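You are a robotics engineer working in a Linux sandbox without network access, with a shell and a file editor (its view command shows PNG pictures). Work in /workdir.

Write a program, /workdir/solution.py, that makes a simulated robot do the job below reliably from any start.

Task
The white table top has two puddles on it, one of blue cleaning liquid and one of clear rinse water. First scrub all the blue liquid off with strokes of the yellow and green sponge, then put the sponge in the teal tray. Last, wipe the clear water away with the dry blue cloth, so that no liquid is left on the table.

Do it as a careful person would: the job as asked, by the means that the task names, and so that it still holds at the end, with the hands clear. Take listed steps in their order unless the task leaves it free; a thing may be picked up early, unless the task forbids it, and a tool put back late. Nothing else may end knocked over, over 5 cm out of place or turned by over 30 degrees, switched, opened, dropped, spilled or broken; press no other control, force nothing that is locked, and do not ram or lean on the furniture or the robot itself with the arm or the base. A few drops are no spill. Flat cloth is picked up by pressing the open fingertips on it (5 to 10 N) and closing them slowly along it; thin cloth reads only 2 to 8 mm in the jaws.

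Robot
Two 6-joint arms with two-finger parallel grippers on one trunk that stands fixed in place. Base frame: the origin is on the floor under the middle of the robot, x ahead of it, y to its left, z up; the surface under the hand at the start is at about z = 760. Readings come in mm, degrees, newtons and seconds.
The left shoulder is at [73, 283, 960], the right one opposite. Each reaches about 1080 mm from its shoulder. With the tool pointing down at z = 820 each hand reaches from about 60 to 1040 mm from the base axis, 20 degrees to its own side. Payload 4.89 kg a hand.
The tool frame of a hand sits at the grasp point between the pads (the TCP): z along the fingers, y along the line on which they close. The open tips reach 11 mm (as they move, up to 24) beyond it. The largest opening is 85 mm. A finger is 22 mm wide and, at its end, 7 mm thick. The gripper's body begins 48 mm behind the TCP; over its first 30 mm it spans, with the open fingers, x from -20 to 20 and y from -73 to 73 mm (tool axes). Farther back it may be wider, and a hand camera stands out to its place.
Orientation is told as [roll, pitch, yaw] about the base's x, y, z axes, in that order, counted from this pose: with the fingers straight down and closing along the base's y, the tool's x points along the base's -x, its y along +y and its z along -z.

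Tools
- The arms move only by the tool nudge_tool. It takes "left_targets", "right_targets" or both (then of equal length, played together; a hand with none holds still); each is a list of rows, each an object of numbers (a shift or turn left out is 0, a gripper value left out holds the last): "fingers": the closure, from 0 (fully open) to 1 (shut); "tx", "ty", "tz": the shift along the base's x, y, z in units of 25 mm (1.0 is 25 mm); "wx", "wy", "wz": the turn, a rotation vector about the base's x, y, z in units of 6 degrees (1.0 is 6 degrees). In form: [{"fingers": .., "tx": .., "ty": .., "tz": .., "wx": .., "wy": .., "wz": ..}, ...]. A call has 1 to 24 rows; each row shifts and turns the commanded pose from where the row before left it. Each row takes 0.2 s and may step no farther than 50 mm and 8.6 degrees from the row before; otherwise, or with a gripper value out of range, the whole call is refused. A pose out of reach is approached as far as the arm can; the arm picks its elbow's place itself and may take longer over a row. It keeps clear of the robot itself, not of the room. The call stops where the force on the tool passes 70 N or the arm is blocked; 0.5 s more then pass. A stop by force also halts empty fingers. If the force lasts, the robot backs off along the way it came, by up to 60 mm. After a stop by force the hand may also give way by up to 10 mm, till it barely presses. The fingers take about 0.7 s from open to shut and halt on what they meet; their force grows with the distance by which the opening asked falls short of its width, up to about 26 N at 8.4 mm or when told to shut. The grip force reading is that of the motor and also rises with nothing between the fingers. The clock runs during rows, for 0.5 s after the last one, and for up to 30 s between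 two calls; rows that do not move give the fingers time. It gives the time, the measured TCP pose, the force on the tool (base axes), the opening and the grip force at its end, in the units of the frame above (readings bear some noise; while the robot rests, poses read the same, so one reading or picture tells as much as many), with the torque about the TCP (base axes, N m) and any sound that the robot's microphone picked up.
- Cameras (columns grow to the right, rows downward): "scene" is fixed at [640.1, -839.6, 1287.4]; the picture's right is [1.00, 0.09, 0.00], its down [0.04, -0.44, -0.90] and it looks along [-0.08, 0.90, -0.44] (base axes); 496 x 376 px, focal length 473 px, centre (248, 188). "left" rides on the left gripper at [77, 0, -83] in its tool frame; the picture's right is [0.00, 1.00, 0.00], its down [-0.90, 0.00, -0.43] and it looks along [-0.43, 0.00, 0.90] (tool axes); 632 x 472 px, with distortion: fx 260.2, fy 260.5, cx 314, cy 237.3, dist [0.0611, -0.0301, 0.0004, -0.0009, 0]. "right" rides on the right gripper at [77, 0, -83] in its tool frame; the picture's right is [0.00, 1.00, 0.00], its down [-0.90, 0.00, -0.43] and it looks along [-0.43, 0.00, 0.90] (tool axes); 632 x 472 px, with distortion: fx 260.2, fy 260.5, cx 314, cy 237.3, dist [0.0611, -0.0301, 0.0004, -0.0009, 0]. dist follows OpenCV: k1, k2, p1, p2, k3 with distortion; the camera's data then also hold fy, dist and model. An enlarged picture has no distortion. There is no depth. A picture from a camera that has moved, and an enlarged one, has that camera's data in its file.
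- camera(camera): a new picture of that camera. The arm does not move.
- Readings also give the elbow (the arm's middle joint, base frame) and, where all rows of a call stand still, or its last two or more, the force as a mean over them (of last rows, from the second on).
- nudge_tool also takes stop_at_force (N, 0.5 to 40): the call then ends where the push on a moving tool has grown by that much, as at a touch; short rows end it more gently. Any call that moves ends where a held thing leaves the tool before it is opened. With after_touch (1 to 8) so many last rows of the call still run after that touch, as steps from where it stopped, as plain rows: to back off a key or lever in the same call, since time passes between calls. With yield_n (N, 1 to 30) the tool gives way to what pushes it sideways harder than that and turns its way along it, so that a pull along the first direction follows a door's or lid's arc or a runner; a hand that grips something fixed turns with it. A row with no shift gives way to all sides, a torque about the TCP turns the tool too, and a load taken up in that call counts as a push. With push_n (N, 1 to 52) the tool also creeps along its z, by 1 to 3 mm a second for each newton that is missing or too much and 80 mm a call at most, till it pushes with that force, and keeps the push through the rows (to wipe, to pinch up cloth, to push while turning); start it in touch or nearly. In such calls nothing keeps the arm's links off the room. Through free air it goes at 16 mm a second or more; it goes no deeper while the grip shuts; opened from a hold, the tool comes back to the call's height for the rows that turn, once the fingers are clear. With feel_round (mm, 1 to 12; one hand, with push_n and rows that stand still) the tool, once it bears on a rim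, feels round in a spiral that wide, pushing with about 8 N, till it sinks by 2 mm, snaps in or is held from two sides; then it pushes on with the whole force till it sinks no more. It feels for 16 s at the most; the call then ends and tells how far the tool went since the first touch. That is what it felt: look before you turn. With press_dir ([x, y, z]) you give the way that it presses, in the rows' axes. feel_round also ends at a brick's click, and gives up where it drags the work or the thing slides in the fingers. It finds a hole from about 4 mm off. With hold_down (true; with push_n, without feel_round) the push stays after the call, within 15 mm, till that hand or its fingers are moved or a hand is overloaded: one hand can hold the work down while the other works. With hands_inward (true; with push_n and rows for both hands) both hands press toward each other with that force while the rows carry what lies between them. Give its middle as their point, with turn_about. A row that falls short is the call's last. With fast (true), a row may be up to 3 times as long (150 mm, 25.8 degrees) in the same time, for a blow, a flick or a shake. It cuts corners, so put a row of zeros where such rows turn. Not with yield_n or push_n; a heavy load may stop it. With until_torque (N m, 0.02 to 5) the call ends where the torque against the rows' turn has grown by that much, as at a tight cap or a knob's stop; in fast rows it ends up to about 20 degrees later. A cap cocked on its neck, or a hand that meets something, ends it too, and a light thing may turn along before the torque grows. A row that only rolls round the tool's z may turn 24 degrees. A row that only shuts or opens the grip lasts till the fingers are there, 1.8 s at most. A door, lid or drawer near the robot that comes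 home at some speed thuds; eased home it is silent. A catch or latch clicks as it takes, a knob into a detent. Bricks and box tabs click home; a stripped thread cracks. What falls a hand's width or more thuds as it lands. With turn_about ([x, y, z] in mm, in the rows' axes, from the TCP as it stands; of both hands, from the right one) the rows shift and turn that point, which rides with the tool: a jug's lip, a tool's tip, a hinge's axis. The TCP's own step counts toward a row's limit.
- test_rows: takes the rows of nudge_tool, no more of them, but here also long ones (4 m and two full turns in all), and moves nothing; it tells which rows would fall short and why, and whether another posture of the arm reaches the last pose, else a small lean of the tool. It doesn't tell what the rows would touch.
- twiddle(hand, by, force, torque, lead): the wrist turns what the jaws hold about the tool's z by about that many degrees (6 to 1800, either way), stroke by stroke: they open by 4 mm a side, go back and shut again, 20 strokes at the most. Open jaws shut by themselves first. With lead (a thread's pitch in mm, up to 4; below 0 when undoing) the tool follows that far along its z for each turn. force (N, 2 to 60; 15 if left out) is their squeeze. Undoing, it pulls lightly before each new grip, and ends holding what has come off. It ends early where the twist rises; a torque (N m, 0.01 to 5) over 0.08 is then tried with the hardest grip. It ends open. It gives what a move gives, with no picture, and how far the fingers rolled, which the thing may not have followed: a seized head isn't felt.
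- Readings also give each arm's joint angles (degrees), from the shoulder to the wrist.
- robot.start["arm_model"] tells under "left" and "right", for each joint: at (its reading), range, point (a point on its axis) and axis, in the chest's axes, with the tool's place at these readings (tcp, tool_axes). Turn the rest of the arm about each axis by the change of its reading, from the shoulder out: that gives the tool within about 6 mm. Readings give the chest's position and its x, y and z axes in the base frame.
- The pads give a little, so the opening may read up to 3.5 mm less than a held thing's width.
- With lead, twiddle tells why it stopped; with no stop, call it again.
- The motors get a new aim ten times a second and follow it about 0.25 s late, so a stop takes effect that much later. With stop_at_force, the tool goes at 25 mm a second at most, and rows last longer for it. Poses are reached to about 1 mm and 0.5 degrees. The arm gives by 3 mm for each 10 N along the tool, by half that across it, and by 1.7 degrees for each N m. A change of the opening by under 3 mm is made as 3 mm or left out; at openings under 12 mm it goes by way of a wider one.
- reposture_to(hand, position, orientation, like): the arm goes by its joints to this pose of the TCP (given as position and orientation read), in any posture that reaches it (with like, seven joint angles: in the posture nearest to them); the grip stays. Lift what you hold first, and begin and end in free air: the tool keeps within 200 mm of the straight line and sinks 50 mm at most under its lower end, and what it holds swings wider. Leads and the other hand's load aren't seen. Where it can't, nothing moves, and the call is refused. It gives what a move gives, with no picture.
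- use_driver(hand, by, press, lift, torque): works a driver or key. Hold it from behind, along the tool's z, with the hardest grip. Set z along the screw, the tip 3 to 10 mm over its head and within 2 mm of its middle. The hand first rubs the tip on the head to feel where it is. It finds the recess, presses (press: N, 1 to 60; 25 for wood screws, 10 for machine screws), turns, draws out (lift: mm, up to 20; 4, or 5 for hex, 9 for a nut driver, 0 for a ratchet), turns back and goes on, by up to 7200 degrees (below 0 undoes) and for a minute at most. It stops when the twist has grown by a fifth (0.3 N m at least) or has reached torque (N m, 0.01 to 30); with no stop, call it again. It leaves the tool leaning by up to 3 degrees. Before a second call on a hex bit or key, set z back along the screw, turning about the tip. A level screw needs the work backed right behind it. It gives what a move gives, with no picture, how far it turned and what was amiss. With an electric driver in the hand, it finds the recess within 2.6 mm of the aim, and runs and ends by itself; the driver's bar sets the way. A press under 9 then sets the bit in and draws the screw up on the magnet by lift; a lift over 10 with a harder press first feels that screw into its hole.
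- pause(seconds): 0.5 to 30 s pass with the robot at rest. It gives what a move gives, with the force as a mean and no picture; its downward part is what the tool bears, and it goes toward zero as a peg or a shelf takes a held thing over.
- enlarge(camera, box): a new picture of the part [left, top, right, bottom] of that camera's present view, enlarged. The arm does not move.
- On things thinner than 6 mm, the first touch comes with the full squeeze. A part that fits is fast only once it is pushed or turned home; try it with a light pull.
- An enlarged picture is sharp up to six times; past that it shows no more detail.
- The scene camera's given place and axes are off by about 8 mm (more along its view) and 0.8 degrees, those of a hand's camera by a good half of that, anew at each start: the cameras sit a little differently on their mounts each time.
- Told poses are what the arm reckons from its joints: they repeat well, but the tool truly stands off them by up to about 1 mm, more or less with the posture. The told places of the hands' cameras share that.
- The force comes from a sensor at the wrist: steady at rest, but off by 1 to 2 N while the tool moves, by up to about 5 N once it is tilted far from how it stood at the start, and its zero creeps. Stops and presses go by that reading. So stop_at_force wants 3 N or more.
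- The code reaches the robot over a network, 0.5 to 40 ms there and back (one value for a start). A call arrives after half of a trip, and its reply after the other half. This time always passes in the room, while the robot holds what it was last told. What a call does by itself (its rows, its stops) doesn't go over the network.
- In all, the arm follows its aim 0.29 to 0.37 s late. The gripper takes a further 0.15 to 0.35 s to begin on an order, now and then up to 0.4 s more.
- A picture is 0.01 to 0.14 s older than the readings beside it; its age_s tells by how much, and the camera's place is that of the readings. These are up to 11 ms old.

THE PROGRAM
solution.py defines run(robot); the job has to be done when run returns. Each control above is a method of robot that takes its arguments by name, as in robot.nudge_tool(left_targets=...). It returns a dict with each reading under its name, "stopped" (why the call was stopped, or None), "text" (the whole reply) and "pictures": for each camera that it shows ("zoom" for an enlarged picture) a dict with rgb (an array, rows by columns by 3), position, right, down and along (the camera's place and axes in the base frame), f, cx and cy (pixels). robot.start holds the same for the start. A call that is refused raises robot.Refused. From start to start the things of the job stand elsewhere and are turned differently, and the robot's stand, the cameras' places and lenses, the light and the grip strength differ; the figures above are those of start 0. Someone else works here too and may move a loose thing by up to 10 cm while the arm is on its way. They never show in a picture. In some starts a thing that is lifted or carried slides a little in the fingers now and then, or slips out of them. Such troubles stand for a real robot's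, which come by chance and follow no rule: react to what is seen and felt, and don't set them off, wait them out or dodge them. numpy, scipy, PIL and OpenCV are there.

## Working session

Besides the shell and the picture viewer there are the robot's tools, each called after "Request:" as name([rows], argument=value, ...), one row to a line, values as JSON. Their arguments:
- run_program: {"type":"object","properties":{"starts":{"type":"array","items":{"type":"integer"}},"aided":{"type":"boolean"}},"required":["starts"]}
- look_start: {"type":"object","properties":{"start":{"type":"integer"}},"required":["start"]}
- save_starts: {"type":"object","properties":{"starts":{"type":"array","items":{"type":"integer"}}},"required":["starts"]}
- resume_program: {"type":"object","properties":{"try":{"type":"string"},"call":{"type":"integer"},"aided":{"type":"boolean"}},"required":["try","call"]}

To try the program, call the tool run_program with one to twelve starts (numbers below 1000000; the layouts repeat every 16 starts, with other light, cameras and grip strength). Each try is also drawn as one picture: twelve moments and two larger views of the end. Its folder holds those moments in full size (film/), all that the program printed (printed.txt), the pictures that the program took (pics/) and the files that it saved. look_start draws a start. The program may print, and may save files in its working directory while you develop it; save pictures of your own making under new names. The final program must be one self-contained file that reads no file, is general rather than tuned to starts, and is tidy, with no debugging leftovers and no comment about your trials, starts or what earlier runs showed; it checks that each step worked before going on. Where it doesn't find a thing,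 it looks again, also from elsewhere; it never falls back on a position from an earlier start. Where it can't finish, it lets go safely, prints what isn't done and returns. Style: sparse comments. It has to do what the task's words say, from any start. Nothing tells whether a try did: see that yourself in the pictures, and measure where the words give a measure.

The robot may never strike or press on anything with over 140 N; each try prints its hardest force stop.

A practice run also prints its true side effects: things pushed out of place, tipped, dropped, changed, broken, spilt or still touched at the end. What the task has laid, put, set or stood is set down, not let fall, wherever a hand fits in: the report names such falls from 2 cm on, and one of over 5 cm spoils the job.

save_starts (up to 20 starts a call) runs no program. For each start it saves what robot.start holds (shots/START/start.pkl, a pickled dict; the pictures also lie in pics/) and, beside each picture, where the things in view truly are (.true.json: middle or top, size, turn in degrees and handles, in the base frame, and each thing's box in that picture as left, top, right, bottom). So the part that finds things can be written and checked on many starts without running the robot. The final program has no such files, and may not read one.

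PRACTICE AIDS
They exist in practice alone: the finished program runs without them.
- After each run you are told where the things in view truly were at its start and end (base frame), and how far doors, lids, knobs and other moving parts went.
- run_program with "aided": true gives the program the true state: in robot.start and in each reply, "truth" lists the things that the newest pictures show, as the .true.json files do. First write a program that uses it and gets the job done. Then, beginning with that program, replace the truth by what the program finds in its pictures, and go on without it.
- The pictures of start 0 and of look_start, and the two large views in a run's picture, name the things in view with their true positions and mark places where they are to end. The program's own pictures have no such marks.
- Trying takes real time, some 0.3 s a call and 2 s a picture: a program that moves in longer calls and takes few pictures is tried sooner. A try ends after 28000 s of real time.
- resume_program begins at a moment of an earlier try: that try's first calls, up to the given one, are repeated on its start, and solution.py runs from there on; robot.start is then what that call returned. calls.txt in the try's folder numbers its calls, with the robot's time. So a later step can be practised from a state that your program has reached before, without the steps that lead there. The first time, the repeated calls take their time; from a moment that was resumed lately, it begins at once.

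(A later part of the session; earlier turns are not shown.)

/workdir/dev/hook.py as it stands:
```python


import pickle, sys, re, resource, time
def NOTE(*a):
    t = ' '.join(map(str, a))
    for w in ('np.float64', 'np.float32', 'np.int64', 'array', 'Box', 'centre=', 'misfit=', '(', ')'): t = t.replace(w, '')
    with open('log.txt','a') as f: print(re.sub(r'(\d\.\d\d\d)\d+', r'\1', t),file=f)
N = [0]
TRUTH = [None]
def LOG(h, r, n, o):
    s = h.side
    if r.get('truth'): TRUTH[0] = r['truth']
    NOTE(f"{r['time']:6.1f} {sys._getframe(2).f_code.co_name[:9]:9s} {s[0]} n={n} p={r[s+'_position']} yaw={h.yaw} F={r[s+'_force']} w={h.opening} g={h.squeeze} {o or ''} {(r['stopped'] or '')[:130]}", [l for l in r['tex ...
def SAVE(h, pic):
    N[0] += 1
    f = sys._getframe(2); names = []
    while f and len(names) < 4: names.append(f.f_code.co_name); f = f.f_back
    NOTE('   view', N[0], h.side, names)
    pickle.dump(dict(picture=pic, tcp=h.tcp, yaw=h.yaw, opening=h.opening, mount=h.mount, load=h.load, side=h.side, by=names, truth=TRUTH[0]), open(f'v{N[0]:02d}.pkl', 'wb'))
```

Request:
run_program(starts=[113,131,149,168,185,204,221,239])

```text
start 113: the program ran to its end; ended at 186 s after 98 calls; force stops 0; side effects: none; picture: runs/012_start113/film.png
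truly, at the start (base frame, mm): sponge middle [760.0, -301.0, 776.0]; printed tray middle [602.0, 44.0, 771.0], turned 165.0 degrees; microfibre cloth middle [898.0, 375.0, 763.0], its own corners [[811.0, 469.0, 763.0], [805.0, 293.0, 763.0], [980.0, 286.0, 764.0], [987.0, 460.0, 763.0]], 100% lying open; spool scale tare button middle [849.0, -325.0, 779.0], slid to -0.0 (shut 0.0, open 2.0); spool scale middle [935.0, -270.0, 769.0], turned -90.0 degrees; sanding block middle [885.0, 152.0, 775.0], turned 0.0 degrees; flat-nose pliers middle [718.0, 618.0, 766.0], turned -90.0 degrees; marker pen middle [925.0, -405.0, 769.0], turned -2.0 degrees
truly, at the end (base frame, mm): sponge middle [604.0, 42.0, 778.0]; printed tray middle [602.0, 44.0, 771.0], turned 165.0 degrees; microfibre cloth middle [893.0, 371.0, 767.0], its own corners [[794.0, 382.0, 763.0], [809.0, 303.0, 763.0], [983.0, 305.0, 765.0], [942.0, 471.0, 763.0]], 79% lying open; flat-nose pliers middle [718.0, 618.0, 766.0], turned -90.0 degrees; flat-nose pliers handle middle [685.0, 647.0, 766.0], turned to -0.0 degrees (shut 0.0, open 28.0)
truly, parts that move: spool scale tare button slides from 0 (shut) to 2 (open) mm: -0 at the start, -0 to -0 on the way, -0 at the end; flat-nose pliers handle turns from 0 (shut) to 28 (open) degrees: -0 at the start, -0 to -0 on the way, -0 at the end; long-nose pliers handle turns from 0 (shut) to 28 (open) degrees: -0 at the start, -0 to -0 on the way, -0 at the end; end nippers handle turns from 0 (shut) to 28 (open) degrees: -0 at the start, -0 to -0 on the way, -0 at the end
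Done.

start 131: the program ran to its end; ended at 196 s after 101 calls; force stops 0; side effects: none; picture: runs/012_start131/film.png
truly, at the start (base frame, mm): sponge middle [635.0, -179.0, 776.0]; printed tray middle [691.0, 173.0, 771.0], turned 56.0 degrees; microfibre cloth middle [848.0, 375.0, 763.0], its own corners [[761.0, 469.0, 763.0], [755.0, 293.0, 763.0], [930.0, 286.0, 764.0], [937.0, 460.0, 763.0]], 100% lying open; spool scale tare button middle [799.0, -325.0, 779.0], slid to -0.0 (shut 0.0, open 2.0)
truly, at the end (base frame, mm): sponge middle [691.0, 176.0, 778.0]; printed tray middle [691.0, 173.0, 771.0], turned 56.0 degrees; microfibre cloth middle [844.0, 374.0, 766.0], its own corners [[744.0, 387.0, 763.0], [757.0, 309.0, 763.0], [931.0, 305.0, 764.0], [895.0, 473.0, 763.0]], 79% lying open; flat-nose pliers middle [668.0, 618.0, 766.0], turned -90.0 degrees; flat-nose pliers handle middle [635.0, 647.0, 766.0], turned to -0.0 degrees (shut 0.0, open 28.0); spool scale tare button middle [799.0, -325.0, 779.0], slid to -0.0 (shut 0.0, open 2.0); long-nose pliers middle [598.0, 731.0, 766.0], turned -90.0 degrees; long-nose pliers handle middle [543.0, 734.0, 766.0], turned to -0.0 degrees (shut 0.0, open 28.0)
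truly, parts that move: spool scale tare button slides from 0 (shut) to 2 (open) mm: -0 at the start, -0 to -0 on the way, -0 at the end; flat-nose pliers handle turns from 0 (shut) to 28 (open) degrees: -0 at the start, -0 to -0 on the way, -0 at the end; long-nose pliers handle turns from 0 (shut) to 28 (open) degrees: -0 at the start, -0 to -0 on the way, -0 at the end; plate cleaner trigger turns from 0 (shut) to 20 (open) degrees: -0 at the start, -0 to -0 on the way, -0 at the end
Done.

start 149: the program ran to its end; ended at 187 s after 98 calls; force stops 0; side effects: none; picture: runs/012_start149/film.png
truly, at the start (base frame, mm): sponge middle [703.0, -270.0, 776.0]; printed tray middle [677.0, -7.0, 771.0], turned 155.0 degrees; microfibre cloth middle [898.0, 275.0, 763.0], its own corners [[811.0, 369.0, 763.0], [805.0, 193.0, 763.0], [980.0, 186.0, 764.0], [987.0, 360.0, 763.0]], 100% lying open; spool scale tare button middle [849.0, -425.0, 779.0], slid to -0.0 (shut 0.0, open 2.0); flat-nose pliers middle [718.0, 518.0, 766.0], turned -90.0 degrees
truly, at the end (base frame, mm): sponge middle [679.0, -9.0, 778.0]; printed tray middle [677.0, -7.0, 771.0], turned 155.0 degrees; microfibre cloth middle [894.0, 271.0, 767.0], its own corners [[793.0, 291.0, 763.0], [804.0, 219.0, 763.0], [978.0, 200.0, 764.0], [949.0, 366.0, 763.0]], 75% lying open; flat-nose pliers handle middle [685.0, 547.0, 766.0], turned to -0.0 degrees (shut 0.0, open 28.0); long-nose pliers handle middle [593.0, 634.0, 766.0], turned to -0.0 degrees (shut 0.0, open 28.0); flat-nose pliers middle [718.0, 518.0, 766.0], turned -90.0 degrees; long-nose pliers middle [648.0, 631.0, 766.0], turned -90.0 degrees
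truly, parts that move: spool scale tare button slides from 0 (shut) to 2 (open) mm: -0 at the start, -0 to -0 on the way, -0 at the end; flat-nose pliers handle turns from 0 (shut) to 28 (open) degrees: -0 at the start, -0 to -0 on the way, -0 at the end; long-nose pliers handle turns from 0 (shut) to 28 (open) degrees: -0 at the start, -0 to -0 on the way, -0 at the end; plate cleaner trigger turns from 0 (shut) to 20 (open) degrees: -0 at the start, -0 to -0 on the way, -0 at the end
Done.

start 168: the program ran to its end; ended at 186 s after 98 calls; force stops 0; side effects: none; picture: runs/012_start168/film.png
truly, at the start (base frame, mm): sponge middle [691.0, -230.0, 776.0]; printed tray middle [705.0, -93.0, 771.0], turned 87.0 degrees; microfibre cloth middle [848.0, 275.0, 763.0], its own corners [[761.0, 369.0, 763.0], [755.0, 193.0, 763.0], [930.0, 186.0, 764.0], [937.0, 360.0, 763.0]], 100% lying open; spool scale tare button middle [799.0, -425.0, 779.0], slid to -0.0 (shut 0.0, open 2.0); flat-nose pliers middle [668.0, 518.0, 766.0], turned -90.0 degrees; spool scale middle [885.0, -370.0, 769.0], turned -90.0 degrees; sanding block middle [835.0, 52.0, 775.0], turned 0.0 degrees; flat-nose pliers handle middle [635.0, 547.0, 766.0], turned to -0.0 degrees (shut 0.0, open 28.0); smooth build plate middle [921.0, -115.0, 761.0], turned -90.0 degrees
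truly, at the end (base frame, mm): sponge middle [706.0, -90.0, 778.0]; printed tray middle [705.0, -93.0, 771.0], turned 87.0 degrees; microfibre cloth middle [845.0, 274.0, 766.0], its own corners [[745.0, 289.0, 763.0], [758.0, 207.0, 763.0], [932.0, 206.0, 764.0], [898.0, 374.0, 763.0]], 81% lying open; flat-nose pliers middle [668.0, 518.0, 766.0], turned -90.0 degrees; flat-nose pliers handle middle [635.0, 547.0, 766.0], turned to -0.0 degrees (shut 0.0, open 28.0); long-nose pliers handle middle [543.0, 634.0, 766.0], turned to -0.0 degrees (shut 0.0, open 28.0); long-nose pliers middle [598.0, 631.0, 766.0], turned -90.0 degrees; printed cable clip middle [750.0, 516.0, 767.0], turned -10.0 degrees; spool scale tare button middle [799.0, -425.0, 779.0], slid to -0.0 (shut 0.0, open 2.0); printed cable clip middle [753.0, 544.0, 767.0], turned 10.0 degrees
truly, parts that move: spool scale tare button slides from 0 (shut) to 2 (open) mm: -0 at the start, -0 to -0 on the way, -0 at the end; flat-nose pliers handle turns from 0 (shut) to 28 (open) degrees: -0 at the start, -0 to -0 on the way, -0 at the end; long-nose pliers handle turns from 0 (shut) to 28 (open) degrees: -0 at the start, -0 to -0 on the way, -0 at the end; dryer door turns from 0 (shut) to 92 (open) degrees: 0 at the start, 0 to 0 on the way, 0 at the end
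Done.

start 185: the program ran to its end; ended at 189 s after 100 calls; force stops 0; side effects: none; picture: runs/012_start185/film.png
truly, at the start (base frame, mm): sponge middle [599.0, -91.0, 776.0]; printed tray middle [557.0, 54.0, 771.0], turned -47.0 degrees; microfibre cloth middle [848.0, 325.0, 763.0], its own corners [[761.0, 419.0, 763.0], [755.0, 243.0, 763.0], [930.0, 236.0, 764.0], [937.0, 410.0, 763.0]], 100% lying open; spool scale tare button middle [799.0, -375.0, 779.0], slid to -0.0 (shut 0.0, open 2.0); sanding block middle [835.0, 102.0, 775.0], turned 0.0 degrees
truly, at the end (base frame, mm): sponge middle [557.0, 51.0, 778.0]; printed tray middle [557.0, 54.0, 771.0], turned -47.0 degrees; microfibre cloth middle [843.0, 324.0, 767.0], its own corners [[741.0, 338.0, 763.0], [758.0, 261.0, 763.0], [932.0, 260.0, 764.0], [890.0, 426.0, 763.0]], 78% lying open; flat-nose pliers middle [668.0, 568.0, 766.0], turned -90.0 degrees; flat-nose pliers handle middle [635.0, 597.0, 766.0], turned to -0.0 degrees (shut 0.0, open 28.0); long-nose pliers middle [598.0, 681.0, 766.0], turned -90.0 degrees; long-nose pliers handle middle [543.0, 684.0, 766.0], turned to -0.0 degrees (shut 0.0, open 28.0); spool scale tare button middle [799.0, -375.0, 779.0], slid to -0.0 (shut 0.0, open 2.0); printed cable clip middle [750.0, 566.0, 767.0], turned -10.0 degrees; printed cable clip middle [753.0, 594.0, 767.0], turned 10.0 degrees
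truly, parts that move: spool scale tare button slides from 0 (shut) to 2 (open) mm: -0 at the start, -0 to -0 on the way, -0 at the end; flat-nose pliers handle turns from 0 (shut) to 28 (open) degrees: -0 at the start, -0 to -0 on the way, -0 at the end; long-nose pliers handle turns from 0 (shut) to 28 (open) degrees: -0 at the start, -0 to -0 on the way, -0 at the end; end nippers handle turns from 0 (shut) to 28 (open) degrees: -0 at the start, -0 to -0 on the way, -0 at the end
Done.

start 204: the program ran to its end; ended at 192 s after 100 calls; force stops 0; side effects: none; picture: runs/012_start204/film.png
truly, at the start (base frame, mm): sponge middle [593.0, -239.0, 776.0]; printed tray middle [691.0, 50.0, 771.0], turned -165.0 degrees; microfibre cloth middle [848.0, 275.0, 763.0], its own corners [[761.0, 369.0, 763.0], [755.0, 193.0, 763.0], [930.0, 186.0, 764.0], [937.0, 360.0, 763.0]], 100% lying open; flat-nose pliers middle [668.0, 518.0, 766.0], turned -90.0 degrees; sanding block middle [835.0, 52.0, 775.0], turned 0.0 degrees; printed cable clip middle [750.0, 516.0, 767.0], turned -10.0 degrees; flat-nose pliers handle middle [635.0, 547.0, 766.0], turned to -0.0 degrees (shut 0.0, open 28.0); printed cable clip middle [753.0, 544.0, 767.0], turned 10.0 degrees; small filament spool middle [889.0, 499.0, 783.0], turned -50.0 degrees
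truly, at the end (base frame, mm): sponge middle [694.0, 50.0, 778.0]; printed tray middle [691.0, 50.0, 771.0], turned -165.0 degrees; microfibre cloth middle [849.0, 273.0, 768.0], its own corners [[752.0, 310.0, 763.0], [769.0, 193.0, 763.0], [932.0, 233.0, 763.0], [915.0, 365.0, 763.0]], 77% lying open; flat-nose pliers middle [668.0, 518.0, 766.0], turned -90.0 degrees; flat-nose pliers handle middle [635.0, 547.0, 766.0], turned to -0.0 degrees (shut 0.0, open 28.0); long-nose pliers handle middle [543.0, 634.0, 766.0], turned to -0.0 degrees (shut 0.0, open 28.0); long-nose pliers middle [598.0, 631.0, 766.0], turned -90.0 degrees; printed cable clip middle [750.0, 516.0, 767.0], turned -10.0 degrees; spool scale tare button middle [799.0, -425.0, 779.0], slid to -0.0 (shut 0.0, open 2.0); printed cable clip middle [753.0, 544.0, 767.0], turned 10.0 degrees; dryer tube middle [684.0, 762.0, 1169.0]; support scrap middle [593.0, 716.0, 773.0], turned -82.0 degrees; dryer door middle [631.0, 807.0, 958.0], turned to 0.0 degrees (shut 0.0, open 92.0)
truly, parts that move: flat-nose pliers handle turns from 0 (shut) to 28 (open) degrees: -0 at the start, -0 to -0 on the way, -0 at the end; long-nose pliers handle turns from 0 (shut) to 28 (open) degrees: -0 at the start, -0 to -0 on the way, -0 at the end; dryer door turns from 0 (shut) to 92 (open) degrees: 0 at the start, 0 to 0 on the way, 0 at the end; spool scale tare button slides from 0 (shut) to 2 (open) mm: -0 at the start, -0 to -0 on the way, -0 at the end; end nippers handle turns from 0 (shut) to 28 (open) degrees: -0 at the start, -0 to -0 on the way, -0 at the end
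Done.

start 221: the program ran to its end; ended at 191 s after 100 calls; force stops 0; side effects: none; picture: runs/012_start221/film.png
truly, at the start (base frame, mm): sponge middle [623.0, -185.0, 776.0]; printed tray middle [671.0, 43.0, 771.0], turned 107.0 degrees; microfibre cloth middle [848.0, 325.0, 763.0], its own corners [[761.0, 419.0, 763.0], [755.0, 243.0, 763.0], [930.0, 236.0, 764.0], [937.0, 410.0, 763.0]], 100% lying open; flat-nose pliers middle [668.0, 568.0, 766.0], turned -90.0 degrees; printed cable clip middle [750.0, 566.0, 767.0], turned -10.0 degrees; flat-nose pliers handle middle [635.0, 597.0, 766.0], turned to -0.0 degrees (shut 0.0, open 28.0); printed cable clip middle [753.0, 594.0, 767.0], turned 10.0 degrees; small filament spool middle [889.0, 549.0, 783.0], turned -50.0 degrees; long-nose pliers middle [598.0, 681.0, 766.0], turned -90.0 degrees; sanding block middle [835.0, 102.0, 775.0], turned 0.0 degrees; filament spool middle [685.0, 761.0, 951.0], turned -90.0 degrees; long-nose pliers handle middle [543.0, 684.0, 766.0], turned to -0.0 degrees (shut 0.0, open 28.0); dryer cord middle [984.0, 502.0, 773.0]
truly, at the end (base frame, mm): sponge middle [672.0, 40.0, 778.0]; printed tray middle [671.0, 43.0, 771.0], turned 107.0 degrees; microfibre cloth middle [844.0, 324.0, 767.0], its own corners [[742.0, 334.0, 763.0], [760.0, 256.0, 763.0], [934.0, 264.0, 765.0], [886.0, 427.0, 763.0]], 77% lying open; flat-nose pliers middle [668.0, 568.0, 766.0], turned -90.0 degrees; flat-nose pliers handle middle [635.0, 597.0, 766.0], turned to -0.0 degrees (shut 0.0, open 28.0); long-nose pliers middle [598.0, 681.0, 766.0], turned -90.0 degrees; long-nose pliers handle middle [543.0, 684.0, 766.0], turned to -0.0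 degrees (shut 0.0, open 28.0); spool scale tare button middle [799.0, -375.0, 779.0], slid to -0.0 (shut 0.0, open 2.0); filament spool middle [685.0, 761.0, 951.0], turned -90.0 degrees; printed cable clip middle [750.0, 566.0, 767.0], turned -10.0 degrees; printed cable clip middle [753.0, 594.0, 767.0], turned 10.0 degrees
truly, parts that move: flat-nose pliers handle turns from 0 (shut) to 28 (open) degrees: -0 at the start, -0 to -0 on the way, -0 at the end; long-nose pliers handle turns from 0 (shut) to 28 (open) degrees: -0 at the start, -0 to -0 on the way, -0 at the end; spool scale tare button slides from 0 (shut) to 2 (open) mm: -0 at the start, -0 to -0 on the way, -0 at the end; plate cleaner trigger turns from 0 (shut) to 20 (open) degrees: -0 at the start, -0 to -0 on the way, -0 at the end; inner right roller turns from 0 (shut) to 360 (open) degrees: -0.6 at the start, -0.6 to -0.6 on the way, -0.6 at the end; end nippers handle turns from 0 (shut) to 28 (open) degrees: -0 at the start, -0 to -0 on the way, -0 at the end
Done.

start 239: the program ran to its end; ended at 187 s after 100 calls; force stops 0; side effects: none; picture: runs/012_start239/film.png
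truly, at the start (base frame, mm): sponge middle [530.0, -215.0, 776.0]; printed tray middle [558.0, 79.0, 771.0], turned 102.0 degrees; microfibre cloth middle [798.0, 325.0, 763.0], its own corners [[711.0, 419.0, 763.0], [705.0, 243.0, 763.0], [880.0, 236.0, 764.0], [887.0, 410.0, 763.0]], 100% lying open; spool scale tare button middle [749.0, -375.0, 779.0], slid to -0.0 (shut 0.0, open 2.0); spool scale middle [835.0, -320.0, 769.0], turned -90.0 degrees; smooth build plate middle [871.0, -65.0, 761.0], turned -90.0 degrees; marker pen middle [825.0, -455.0, 769.0], turned -2.0 degrees; flat-nose pliers middle [618.0, 568.0, 766.0], turned -90.0 degrees; sanding block middle [785.0, 102.0, 775.0], turned 0.0 degrees; purge curl middle [980.0, -212.0, 766.0], turned 50.0 degrees; support scrap middle [982.0, -285.0, 770.0], turned -65.0 degrees; purge curl middle [998.0, -235.0, 764.0], turned 120.0 degrees; flat-nose pliers handle middle [585.0, 597.0, 766.0], turned to -0.0 degrees (shut 0.0, open 28.0); lid middle [1065.0, -270.0, 867.0], turned -90.0 degrees; purge curl middle [978.0, -360.0, 766.0], turned -170.0 degrees; support scrap middle [995.0, -318.0, 768.0], turned -140.0 degrees
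truly, at the end (base frame, mm): sponge middle [559.0, 76.0, 778.0]; printed tray middle [558.0, 79.0, 771.0], turned 102.0 degrees; microfibre cloth middle [793.0, 324.0, 766.0], its own corners [[693.0, 334.0, 763.0], [707.0, 259.0, 763.0], [881.0, 254.0, 764.0], [844.0, 422.0, 763.0]], 78% lying open; flat-nose pliers middle [618.0, 568.0, 766.0], turned -90.0 degrees; flat-nose pliers handle middle [585.0, 597.0, 766.0], turned to -0.0 degrees (shut 0.0, open 28.0); spool scale tare button middle [749.0, -375.0, 779.0], slid to -0.0 (shut 0.0, open 2.0); long-nose pliers middle [548.0, 681.0, 766.0], turned -90.0 degrees; long-nose pliers handle middle [493.0, 684.0, 766.0], turned to -0.0 degrees (shut 0.0, open 28.0); printed cable clip middle [700.0, 566.0, 767.0], turned -10.0 degrees; printed cable clip middle [703.0, 594.0, 767.0], turned 10.0 degrees
truly, parts that move: spool scale tare button slides from 0 (shut) to 2 (open) mm: -0 at the start, -0 to -0 on the way, -0 at the end; flat-nose pliers handle turns from 0 (shut) to 28 (open) degrees: -0 at the start, -0 to -0 on the way, -0 at the end; long-nose pliers handle turns from 0 (shut) to 28 (open) degrees: -0 at the start, -0 to -0 on the way, -0 at the end; plate cleaner trigger turns from 0 (shut) to 20 (open) degrees: -0 at the start, -0 to -0 on the way, -0 at the end
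Done.
```

```bash
cd /workdir; ls; ls runs; cat dev/rep.sh; cat dev/build.sh; wc -l dev/p1.py dev/p2.py dev/p3.py dev/hook.py
```

```text
__pycache__
dev
pics
runs
shots
solution.py
start0
002_start0
003_start0
004_start4
008_start16
008_start22
008_start28
008_start38
008_start48
008_start5
008_start6
008_start62
009_start0
009_start1
009_start2
009_start3
009_start4
009_start5
010_start0
011_start0
011_start1
011_start10
011_start11
011_start12
011_start13
011_start3
011_start5
011_start6
011_start7
011_start8
011_start9
012_start113
012_start131
012_start149
012_start168
012_start185
012_start204
012_start221
012_start239
for d in /workdir/runs/$1*; do echo "== $(basename $d)"; grep -h -E "^mount|^tray|^sponge|stowed|blue left|^water|^cloth|stands|LOST|sound|reach|peak" $d/log.txt | sed -E 's/([0-9]\.[0-9][0-9])[0-9]+/\1/g; s/ +/ /g; s/yaw=//g' | cut -c1-${2:-120} | tr '\n' '|'; echo; done
cd /workdir/dev
if [ "$1" = final ]; then cat p1.py p2.py p3.py | grep -v '#DEV' > ../solution.py; else cat p1.py p2.py p3.py hook.py > ../solution.py; fi
python3 -m py_compile ../solution.py && wc -l ../solution.py
  427 dev/p1.py
  142 dev/p2.py
  247 dev/p3.py
   19 dev/hook.py
  835 total
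```

```bash
cd /workdir; cat dev/p1.py
```

```text
"""Scrub off the blue liquid, put the sponge in the tray, wipe up the water with the cloth."""
from collections import namedtuple
from itertools import chain

import cv2
import numpy as np
from scipy.optimize import least_squares
from scipy.spatial import cKDTree
from scipy.spatial.transform import Rotation

TABLE = 760.0
SPONGE = (94.0, 66.0, 32.0)
SCOURER = (90.0, 62.0, 6.0)
TRAY = (120.0, 90.0, 22.0)
REACH = 905.0
# Heights of the TCP when it grips the sponge, carries it, and draws the cloth along.
GRIP, CARRY, DRAG = TABLE + 34, TABLE + 78, TABLE + 52

# Pictures are laid flat on a map of the table: rows along x, columns along y, 1 mm a cell.
ORIGIN = np.array([380, -750])
GRID = np.dstack(np.mgrid[0:720, 0:1500]).astype(np.float32) + ORIGIN.astype(np.float32)

Shot = namedtuple("Shot", "picture tcp yaw opening load")
Box = namedtuple("Box", "centre yaw misfit")
Patch = namedtuple("Patch", "centre mask")
DBG = []  #DEV
def NOTE(*a): print(*a)  #DEV


def heading(yaw):
    return np.array([np.cos(np.radians(yaw)), np.sin(np.radians(yaw))])


def across(yaw):
    return heading(yaw + 90)


def half_turn(yaw):
    return (yaw + 90) % 180 - 90


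def corners(centre, yaw, size):
    signs = np.array([[1, 1], [1, -1], [-1, -1], [-1, 1]]) / 2
    return centre + signs * size[:2] @ np.array([heading(yaw), across(yaw)])


def matches(box, centre, yaw, distance, angle):
    return bool(box) and np.linalg.norm(box.centre - centre) < distance and abs(half_turn(box.yaw - yaw)) < angle


def lies_in(sponge, tray):
    reach = (corners(sponge.centre, sponge.yaw, SPONGE) - tray.centre) @ np.array([heading(tray.yaw), across(tray.yaw)]).T
    return (np.abs(reach) < np.array(TRAY[:2]) / 2 + 1).all()


def disc(radius):
    return cv2.getStructuringElement(cv2.MORPH_ELLIPSE, (2 * radius + 1,) * 2)


def grow(mask, radius):
    return cv2.dilate(mask.astype(np.uint8), disc(radius)) > 0


def shrink(mask, radius):
    return ~grow(~mask, radius)


def tidy(mask, radius):
    return grow(shrink(mask, radius), radius)


def mend(mask, radius):
    return shrink(grow(mask, radius), radius)


def overlap(one, other):
    return (one & other).sum() / max((one | other).sum(), 1)


def blobs(mask, least, most=np.inf, count=6):
    _, labels, stats, _ = cv2.connectedComponentsWithStats(mask.astype(np.uint8))
    areas = stats[:, cv2.CC_STAT_AREA]
    return [labels == i for i in [i for i in np.argsort(-areas) if i and least <= areas[i] <= most][:count]]


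def without_specks(mask, least):
    _, labels, stats, _ = cv2.connectedComponentsWithStats(mask.astype(np.uint8))
    return mask & (stats[:, cv2.CC_STAT_AREA] >= least)[labels]


def outline(mask):
    found, _ = cv2.findContours(mask.astype(np.uint8), cv2.RETR_EXTERNAL, cv2.CHAIN_APPROX_NONE)
    return max(found, key=len)[:, 0, ::-1] + ORIGIN


def filled(polygon):
    cells = np.round(polygon - ORIGIN)[:, ::-1].astype(np.int32)
    return cv2.fillPoly(np.zeros(GRID.shape[:2], np.uint8), [cells], 1) > 0


def hull_of(mask):
    return filled(cv2.convexHull(outline(mask).astype(np.int32))[:, 0])


def at(layer, points):
    cells = np.clip(np.round(points - ORIGIN).astype(int), 0, np.array(layer.shape[:2]) - 1)
    return layer[cells[..., 0], cells[..., 1]]


def bounds(mask):
    cells = GRID[mask].astype(float)
    return cells.min(0), cells.max(0)


def patch(mask):
    return Patch(GRID[mask].mean(0, dtype=float), mask)


def camera_pose(picture, mount):
    """Place and axes of a camera that sits off its told mount by a shift and a turn."""
    axes = np.array([picture["right"], picture["down"], picture["along"]])
    return picture["position"] + mount[:3] @ axes, Rotation.from_rotvec(mount[3:]).as_matrix() @ axes


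class View:
    """A hand camera's picture on the map of the table, sorted by colour."""

    def __init__(self, shot, mount):
        self.shot, self.tcp, self.yaw = shot, shot.tcp, shot.yaw
        self.place, self.axes = camera_pose(shot.picture, mount)
        u, v = self.pixels(np.dstack([GRID, np.full(GRID.shape[:2], TABLE, np.float32)]))
        self.seen = cv2.remap(self.unhidden(), u, v, cv2.INTER_NEAREST) > 0
        rgb = cv2.remap(shot.picture["rgb"].astype(np.float32), u, v, cv2.INTER_LINEAR, borderMode=cv2.BORDER_REPLICATE)
        red, green, blue = np.log(cv2.GaussianBlur(rgb, (0, 0), 1.2) / self.white(rgb) + 0.01).transpose(2, 0, 1)
        self.light = np.exp(green)
        self.warmth = red - green
        self.shade = 0.6 * red + 0.3 * green + 0.1 * blue
        self.tint = np.hypot(green - red, blue - green)
        self.hue = np.degrees(np.arctan2(blue - green, green - red))
        if shot.load == "sponge":
            self.load = tidy(self.coloured(-115, -24, 0.3), 3)
            self.seen &= ~grow(self.load, 5)

    def pixels(self, points):
        pic = self.shot.picture
        ray = (points - self.place.astype(np.float32)) @ self.axes.T.astype(np.float32)
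        depth = np.maximum(ray[..., 2], 1)
        x, y = np.clip(ray[..., 0] / depth, -3, 3), np.clip(ray[..., 1] / depth, -3, 3)
        k1, k2, p1, p2, k3 = map(float, pic.get("dist", np.zeros(5)))
        r2 = np.minimum(x * x + y * y, 2.6)
        gain = 1 + r2 * (k1 + r2 * (k2 + r2 * k3))
        u = pic["f"] * (x * gain + 2 * p1 * x * y + p2 * (r2 + 2 * x * x)) + pic["cx"]
        v = pic.get("fy", pic["f"]) * (y * gain + p1 * (r2 + 2 * y * y) + 2 * p2 * x * y) + pic["cy"]
        return u.astype(np.float32), v.astype(np.float32)

    def unhidden(self):
        """The pixels that the gripper leaves free."""
        free = np.zeros(self.shot.picture["rgb"].shape[:2], np.uint8)
        free[2:-2, 2:-2] = 1
        gap, tip = self.shot.opening / 2, 30 - self.shot.opening * 0.14
        finger = [(gap - 5, -tip), (gap + 14, -tip), (gap - 8, 25), (gap + 38, 25), (gap - 25, 48), (80, 48)]
        body = [(-80, 42), (80, 42), (-80, 70), (80, 70)]
        for part in (finger, [(-y, z) for y, z in finger], body):
            points = [self.tcp + np.r_[x * heading(self.yaw) + y * across(self.yaw), z]
                      for y, z in part for x in (-18, 18)]
            hull = cv2.convexHull(np.column_stack(self.pixels(np.array(points))).astype(np.int32))
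            cv2.fillConvexPoly(free, hull, 0)
        return free

    def white(self, rgb):
        cells = rgb[::4, ::4][self.seen[::4, ::4]]
        cells = cells[cells.min(1) > 0.6 * cells.max(1)]
        unclipped = cells[cells.max(1) < 250]
        cells = unclipped if len(unclipped) > 0.1 * len(cells) else cells
        if len(cells) < 50:
            return np.full(3, 200, np.float32)
        level = cells.mean(1)
        low, high = np.percentile(level, [60, 95])
        return np.median(cells[(level >= low) & (level <= high)], 0)

    def coloured(self, first, last, tint):
        return self.seen & (self.hue > first) & (self.hue <= last) & (self.tint > tint)

    def green(self):
        return self.coloured(-72, -24, 0.3)

    def yellow(self):
        return self.coloured(-110, -72, 0.5) & (self.warmth < 0.24)

    def teal(self):
        return self.coloured(-27, 16, 0.2)

    def cloth_blue(self):
        return self.coloured(42, 80, 0.42)

    def liquid_blue(self):
        mask = self.coloured(12, 55, 0.13) & (self.tint < 0.45) & (self.light > 0.2)
        return mask & ~grow(tidy(self.teal() | self.cloth_blue(), 2), 4)

    def things(self):
        return tidy(self.seen & ((self.tint > 0.45) | (self.light < 0.2)) | self.teal(), 2)

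    def on_plane(self, points, z, source=TABLE):
        """Where the lines of sight through points at height source meet the height z."""
        return self.place[:2] + (points - self.place[:2]) * (self.place[2] - z) / (self.place[2] - source)

    def silhouette(self, centre, yaw, size, top):
        points = np.vstack([self.on_plane(corners(centre, yaw, size), TABLE, z) for z in (top - size[2], top)])
        return points[cv2.convexHull(points.astype(np.float32), returnPoints=False)[:, 0]]

    def whole(self, mask):
        return not (grow(mask, 4) & ~self.seen).any()


def fit_box(view, blob, size, top, share):
    """Pose of the upright box whose silhouette best matches the blob; that share of it must be in sight."""
    blob = hull_of(blob) & view.seen
    edge = outline(blob)
    edge = edge[at(shrink(view.seen, 3), edge)][::3]
    if len(edge) < 30:
        return None

    def gaps(pose):
        hull = view.silhouette(pose[:2], pose[2], size, top)
        side = np.roll(hull, -1, 0) - hull
        normal = np.column_stack([side[:, 1], -side[:, 0]]) / np.linalg.norm(side, axis=1, keepdims=True)
        return np.r_[(edge @ normal.T - (hull * normal).sum(1)).max(1) - pose[3], pose[3]]

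    middle = view.on_plane(patch(blob).centre, top - size[2] / 2)
    best = min((least_squares(gaps, [*middle, yaw, 0], loss="soft_l1", max_nfev=40) for yaw in (0, 45, 90, 135)),
               key=lambda fit: fit.cost)
    shape = filled(view.silhouette(best.x[:2], best.x[2], size, top))
    misfit, shown = np.abs(best.fun).mean(), (shape & view.seen).sum()
    DBG.append(('box', best.x.round(1), round(misfit, 2), round(shown / shape.sum(), 2), round(blob.sum() / max(shown, 1), 2)))  #DEV
    if misfit > 3.5 or abs(best.x[3]) > 6 or shown < share * shape.sum() or blob.sum() < 0.7 * shown:
        return None
    return Box(best.x[:2], half_turn(best.x[2]), misfit)


def best_box(view, masks, size, top, share=0.7):
    footprint = size[0] * size[1]
    fits = [fit_box(view, blob, size, top, share)
            for mask in masks for blob in blobs(mask, 0.3 * share * footprint, 4 * footprint, 3)]
    return min(filter(None, fits), key=lambda box: box.misfit, default=None)


def find_sponge(view, near=None):
    """Only a close fit counts, except near where the sponge is expected: there it may lie askew."""
    green, top = tidy(view.green(), 3), TABLE + SPONGE[2]
    # The dark gap between sponge and tray looks green too.
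    lit = [tidy(blob & (view.light > 0.7 * np.median(view.light[blob])), 4) for blob in blobs(green, 1500, count=2)]
    for masks, size in (([green, *lit], SCOURER), ([tidy(green | view.yellow(), 3)], SPONGE)):
        box = best_box(view, masks, size, top)
        if box and (box.misfit < 1.2 or near is not None and np.linalg.norm(box.centre - near) < 130):
            return box
    return None


def find_tray(view, share=0.7):
    return best_box(view, [mend(tidy(view.teal(), 1), 5)], TRAY, TABLE + TRAY[2], share)


def tray_stands(view, tray):
    """Whether the little that the held sponge leaves in sight still shows the tray at that place."""
    shape = filled(view.silhouette(tray.centre, tray.yaw, TRAY, TABLE + TRAY[2])) & view.seen
    NOTE('   stands', shape.sum(), overlap(shape, view.coloured(-72, 16, 0.2) & grow(shape, 15)))  #DEV
    return overlap(shape, view.coloured(-72, 16, 0.2) & grow(shape, 15)) > 0.45


def sponge_slide(view):
    """How far ahead of the TCP the middle of the held sponge is, by its near lower edge."""
    ahead, aside = np.meshgrid(np.arange(20, -100, -1.0), np.arange(-12, 13, 3.0))
    points = view.tcp[:2] + ahead[..., None] * heading(view.yaw) + aside[..., None] * across(view.yaw)
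    held = at(mend(view.load, 4), view.on_plane(points, TABLE, view.tcp[2] - GRIP + TABLE))
    beyond = np.cumsum(~held & (np.cumsum(held, axis=1) > 0), axis=1) > 0
    ends = ahead[0, beyond.argmax(1)][beyond[:, -1]]
    return np.median(ends) + 1 + SPONGE[0] / 2 if len(ends) else 0.0


def on_white(view, blob):
    ring = grow(blob, 12) & ~grow(blob, 6) & view.seen
    return (ring.any() and view.things()[ring].mean() < 0.45
            and np.median(view.light[ring]) > max(0.33, 1.08 * np.median(view.light[blob])))


def find_blue(view):
    for blob in blobs(tidy(view.liquid_blue(), 3), 1200, 40000):
        if np.median(view.tint[blob]) > 0.18 and on_white(view, blob):
            return patch(blob)
    return None


def find_cloth(view):
    for blob in blobs(tidy(view.cloth_blue(), 3), 4000, 50000):
        if on_white(view, blob) and not blob[-1].any():
            return patch(filled(outline(blob)))
    return None


def bare_table(view):
    """Cells away from things, strong colours and hard edges, where only clear water makes a step."""
    hard = without_specks(cv2.morphologyEx(view.shade, cv2.MORPH_GRADIENT, disc(2)) > 0.2, 150)
    strong = (view.tint > 0.4) | (view.light < 0.24) | view.coloured(-60, 80, 0.2)
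    return view.seen & ~grow(hard | tidy(strong, 2), 8)


def crispest_loop(shade, bare, centre):
    """The closed line round centre along which the table steps most sharply from dark to light."""
    radii, angles = np.arange(2, 100), np.radians(np.arange(0, 360, 3))
    spokes = np.column_stack([np.cos(angles), np.sin(angles)])
    points = centre + radii[None, :, None] * spokes[:, None]
    # This filter answers to a step, but not to the even slope of a shadow.
    half = np.array([0, 1, 1, 1, 0, 0, 0, 0, 0]) / 3 - np.array([0, 0, 0, 0, 0, 0, 1, 1, 1]) / 9
    gain = cv2.filter2D(cv2.blur(at(shade, points), (1, 3)), -1, np.r_[-half[::-1], 0, half][None])
    gain = np.clip(gain, -0.05, 0.07)
    gain[np.cumsum(~at(bare, points), axis=1) > 0] = -0.07
    gain, radii = gain[:, 8:], radii[8:]

    count, span = len(angles), np.arange(len(radii))
    total, trail = np.zeros(len(radii)), []
    moves = np.arange(-4, 5)
    sources = np.clip(span + moves[:, None], 0, len(radii) - 1)
    for row in np.vstack([gain] * 2):
        options = total[sources] - 0.002 * moves[:, None] ** 2
        trail.append(sources[options.argmax(0), span])
        total = options.max(0) + row
    path = [total.argmax()]
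    for back in trail[:0:-1]:
        path.append(back[path[-1]])
    path = np.roll(path[::-1][count // 2:count // 2 + count], count // 2)
    return centre + radii[path, None] * spokes, gain[np.arange(count), path].mean()


def find_water(view):
    """Water is a little darker and cooler than the open table round it, and has a crisp edge."""
    bare = bare_table(view)
    weight = bare[::4, ::4].astype(np.float32)
    room = cv2.distanceTransform(np.pad(weight, 1).astype(np.uint8), cv2.DIST_L2, 3)[1:-1, 1:-1] > 7

    def smooth(layer, sigma):
        return cv2.GaussianBlur(layer * weight, (0, 0), sigma) / (cv2.GaussianBlur(weight, (0, 0), sigma) + 1e-6)

    seeds = []
    for layer in (-view.shade, -view.warmth):
        layer = cv2.blur(layer, (4, 4))[::4, ::4]
        bump = np.where(room, smooth(layer, 4) - smooth(layer, 9), -1).astype(np.float32)
        peaks = (bump == cv2.dilate(bump, disc(6))) & (bump > 0)
        seeds += list(GRID[::4, ::4][peaks][np.argsort(-bump[peaks])[:10]])
    loops = sorted((crispest_loop(view.shade, bare, seed) for seed in seeds), key=lambda loop: -loop[1])[:6]
    loops = [crispest_loop(view.shade, bare, patch(filled(line)).centre) for line, _ in loops]
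    for line, crispness in sorted(loops, key=lambda loop: -loop[1]):
        blob = filled(line)
        if blob.sum() < 2000 or line[:, 0].max() > 1000:
            continue
        inner, outer = shrink(blob, 2) & ~shrink(blob, 9), grow(blob, 9) & ~grow(blob, 2)
        coolness = np.clip(view.warmth[outer].mean() - view.warmth[inner].mean(), -0.005, 0.03)
        DBG.append((crispness + 0.7 * coolness, crispness, blob.sum(), patch(blob).centre, bare[grow(blob, 25) & ~blob].mean()))  #DEV
        if crispness + 0.7 * coolness > 0.035 and bare[grow(blob, 25) & ~blob].mean() > 0.7:
            return patch(blob)
    return None


def blue_left(view, region):
    return without_specks(tidy(view.liquid_blue() & (view.tint > 0.15), 1) & region, 8)


def water_left(view, region):
    def below_median(layer, gain):
        level = np.clip(layer * gain + 160, 0, 255).astype(np.uint8)
        return (cv2.medianBlur(level, 81).astype(np.float32) - level) / gain

    darker = below_median(view.shade, 120) > 0.05
    cooler = below_median(cv2.GaussianBlur(view.warmth, (0, 0), 2), 600) > 0.012
    table = shrink(bare_table(view), 6) & region
    return without_specks(tidy(darker & cooler & table, 1), 30)


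def fit_mount(pictures, shapes):
    """The camera's offset on its mount that makes the pictures agree on the outline of one flat shape."""
    spread = np.r_[[4.0] * 3, [np.radians(0.45)] * 3]
    told = [camera_pose(picture, np.zeros(6)) for picture in pictures]
    rays = [(np.column_stack([line, np.full(len(line), TABLE)]) - place) @ axes.T
            for (place, axes), line in zip(told, shapes)]

    def disagreement(scaled):
        lines = []
        for picture, ray in zip(pictures, rays):
            place, axes = camera_pose(picture, scaled * spread)
            way = ray @ axes
            lines.append(place[:2] + way[:, :2] * (TABLE - place[2]) / way[:, 2:])
        gaps = []
        for i, line in enumerate(lines):
            tree = cKDTree(line)
            along = np.roll(line, -4, 0) - np.roll(line, 4, 0)
            normal = along[:, ::-1] * [1, -1] / (np.linalg.norm(along, axis=1, keepdims=True) + 1e-6)
            for other in lines[:i]:
                near = tree.query(other[::6])[1]
                gaps.append(((other[::6] - line[near]) * normal[near]).sum(1))
        return np.r_[np.concatenate(gaps), scaled]

    fit = least_squares(disagreement, np.zeros(6), loss="soft_l1", f_scale=0.7, max_nfev=60)
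    NOTE('mount', len(pictures), fit.x.round(2), np.median(np.abs(fit.fun)))  #DEV
    return fit.x * spread if np.median(np.abs(fit.fun)) < 1.2 else np.zeros(6)


def lanes(mask, blocked, tool, pitch, lead):
    """Ends of strokes along y over the mask, which run out past it by lead where the tool has room."""
    (near, right), (far, left) = bounds(mask)
    tight = cv2.dilate(blocked.astype(np.uint8), np.ones(tool, np.uint8)) > 0
    inset = min(pitch, far - near) / 2
    strokes = []
    for x in np.linspace(near + inset, far - inset, int(np.ceil((far - near + 1) / pitch))):
        ends = []
        for edge, way in ((right, -1), (left, 1)):
            run = np.column_stack([np.full(lead + 10, x), edge + way * np.arange(-10, lead)])
            ends.append(run[max((np.cumsum(at(tight, run)) == 0).sum() - 1, 0)])
        strokes.append(ends)
    return strokes


def zigzag(strokes, start):
    """One path through the strokes that begins at the end nearest to start."""
    path = []
    for ends in strokes:
        last = path[-1] if path else start
        path += sorted(ends, key=lambda end: abs(end[1] - last[1]))
    return path
```

```bash
cd /workdir; cat dev/p2.py; cat dev/hook.py
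```

```text
class Unfinished(Exception):
    """A step could not be done."""


class Lost(Exception):
    """The sponge or the cloth is no longer held well."""


class Hand:
    STATIONS = [(580, 230), (640, 160), (500, 330), (680, 330), (620, 40), (490, 130), (740, 200), (600, -80)]

    def __init__(self, robot, side):
        self.robot, self.side = robot, side
        self.outward = 1 if side == "left" else -1
        self.shoulder = np.array(robot.start["arm_model"][side]["point"][0][:2])
        self.mount = np.zeros(6)
        self.load = None
        self.read(robot.start)
        self.first_shot = self.shot(robot.start)

    def read(self, reply):
        self.tcp = np.array(reply[self.side + "_position"], float)
        self.angles = reply[self.side + "_orientation"]
        self.yaw = self.angles[2]
        self.opening = reply[self.side + "_width"]
        self.squeeze = reply[self.side + "_finger_force"]

    def nudge(self, rows, **options):
        for first in range(0, len(rows), 24):
            reply = self.robot.nudge_tool(**{self.side + "_targets": rows[first:first + 24]}, **options)
            self.read(reply)
            LOG(self, reply, len(rows), options)  #DEV
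            if self.load and not self.holds(self.load):
                raise Lost
            if reply["stopped"]:
                return reply["stopped"]
        return None

    def holds(self, load):
        return self.squeeze > 1.5 if load == "sponge" else self.opening > 1.5

    def within_reach(self, xy, z):
        """The place nearest to xy where the upright tool can be at height z."""
        way = xy - self.shoulder
        return self.shoulder + way * min(1, (REACH - 0.3 * max(z - 860, 0)) / np.linalg.norm(way))

    def rows(self, points, step, yaw=None):
        """Rows through the points; the turn to an upright tool at yaw is spread over the longest leg."""
        legs = np.diff([self.tcp, *points], axis=0)
        turn = np.zeros(3)
        if yaw is not None:
            now = Rotation.from_euler("xyz", self.angles, degrees=True)
            lean = Rotation.from_euler("z", self.yaw, degrees=True) * now.inv()
            turn = lean.as_rotvec(degrees=True) + [0, 0, yaw - self.yaw]
        rows, widest = [], np.linalg.norm(legs[:, :2], axis=1).argmax()
        for i, leg in enumerate(legs):
            spin = turn * (i == widest)
            count = int(np.ceil(max(np.linalg.norm(leg) / step, np.linalg.norm(spin) / 8)))
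            values = np.r_[leg / 25, spin / 6] / max(count, 1)
            rows += [dict(zip(("tx", "ty", "tz", "wx", "wy", "wz"), values.tolist()))] * count
        return rows

    def go(self, xy, z, yaw=0.0):
        """Rise first and sink last, unless the whole way is well above the table."""
        goal = np.r_[xy, z]
        for _ in range(3):
            top = max(z, self.tcp[2])
            way = [goal] if min(z, self.tcp[2]) > TABLE + 120 else [np.r_[self.tcp[:2], top], np.r_[xy, top], goal]
            self.nudge(self.rows(way, 22 if self.load else 40, yaw) + [{}])
            if np.linalg.norm(self.tcp - goal) < 8 and abs(self.yaw - yaw) < 4:
                return
        raise Unfinished(f"the {self.side} hand cannot get to {goal.round()}")

    def rise(self, z):
        if z > self.tcp[2]:
            self.nudge(self.rows([np.r_[self.tcp[:2], z]], 12 if self.load else 25))

    def lower(self, z):
        """Sink to z or until something is touched; tells whether it was."""
        return bool(self.nudge(self.rows([np.r_[self.tcp[:2], z]], 4), stop_at_force=4))

    def stroke(self, points, push):
        for xy in points:
            if self.nudge(self.rows([np.r_[xy, self.tcp[2]]], 12), push_n=push):
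                raise Lost

    def set_opening(self, width, rows=1, **options):
        if abs(width - self.opening) > 3:
            closures = np.linspace(1 - self.opening / 85, 1 - width / 85, rows + 1)[1:].clip(0, 1)
            self.nudge([{"fingers": closure} for closure in closures.tolist()] + [{}, {}], **options)

    def set_down(self):
        """Lower whatever is still held onto what lies under it, and leave it."""
        if self.load and self.holds(self.load):
            self.load = None
            self.lower(TABLE + 20)
        self.let_go()

    def let_go(self, **options):
        self.load = None
        self.set_opening(max(70, self.opening), 6, **options)
        self.rise(TABLE + 100)
        self.set_opening(85)

    def nearest_yaw(self, yaw):
        """Of the two ways to line up with a box, the one that turns the wrist least."""
        return min((y for y in (yaw - 180, yaw, yaw + 180) if abs(y) <= 110), key=lambda y: abs(y - self.yaw))

    def shot(self, reply):
        SAVE(self, reply["pictures"][self.side])  #DEV
        return Shot(reply["pictures"][self.side], self.tcp, self.yaw, self.opening, self.load)

    def look(self):
        return View(self.shot(self.robot.camera(camera=self.side)), self.mount)

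    def look_at(self, xy, z, yaw=0.0):
        """Bring xy to the middle of the part of the picture that the hand leaves free."""
        ahead = 77 - (0 if self.load else 0.18) * (z - TABLE + 83)
        self.go(self.within_reach(xy + ahead * heading(yaw), z), z, yaw)
        return self.look()

    def tour(self, near=None):
        """Views from several sides of near, then of this hand's part of the table."""
        if near is not None:
            for height, yaw in ((170, 0), (260, 0), (240, 45), (240, -45)):
                yield self.look_at(near, TABLE + height, yaw)
        for x, y in self.STATIONS:
            self.go([x, y * self.outward], TABLE + 260)
            yield self.look()

    def locate(self, name, find, near):
        found = next(filter(None, map(find, self.tour(near))), None)
        if not found:
            raise Unfinished(f"the {name} is nowhere to be seen")
        return found

    def park(self):
        place = np.array([470, 400 * self.outward, TABLE + 290])
        if np.linalg.norm(self.tcp - place) > 10:
            self.go(place[:2], place[2])


import pickle, sys, re, resource, time
def NOTE(*a):
    t = ' '.join(map(str, a))
    for w in ('np.float64', 'np.float32', 'np.int64', 'array', 'Box', 'centre=', 'misfit=', '(', ')'): t = t.replace(w, '')
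    with open('log.txt','a') as f: print(re.sub(r'(\d\.\d\d\d)\d+', r'\1', t),file=f)
N = [0]
TRUTH = [None]
def LOG(h, r, n, o):
    s = h.side
    if r.get('truth'): TRUTH[0] = r['truth']
    NOTE(f"{r['time']:6.1f} {sys._getframe(2).f_code.co_name[:9]:9s} {s[0]} n={n} p={r[s+'_position']} yaw={h.yaw} F={r[s+'_force']} w={h.opening} g={h.squeeze} {o or ''} {(r['stopped'] or '')[:130]}", [l for l in r['text'].split(chr(10)) if 'sound' in l or 'hear' in l or 'reach' in l] or '')
def SAVE(h, pic):
    N[0] += 1
    f = sys._getframe(2); names = []
    while f and len(names) < 4: names.append(f.f_code.co_name); f = f.f_back
    NOTE('   view', N[0], h.side, names)
    pickle.dump(dict(picture=pic, tcp=h.tcp, yaw=h.yaw, opening=h.opening, mount=h.mount, load=h.load, side=h.side, by=names, truth=TRUTH[0]), open(f'v{N[0]:02d}.pkl', 'wb'))
```

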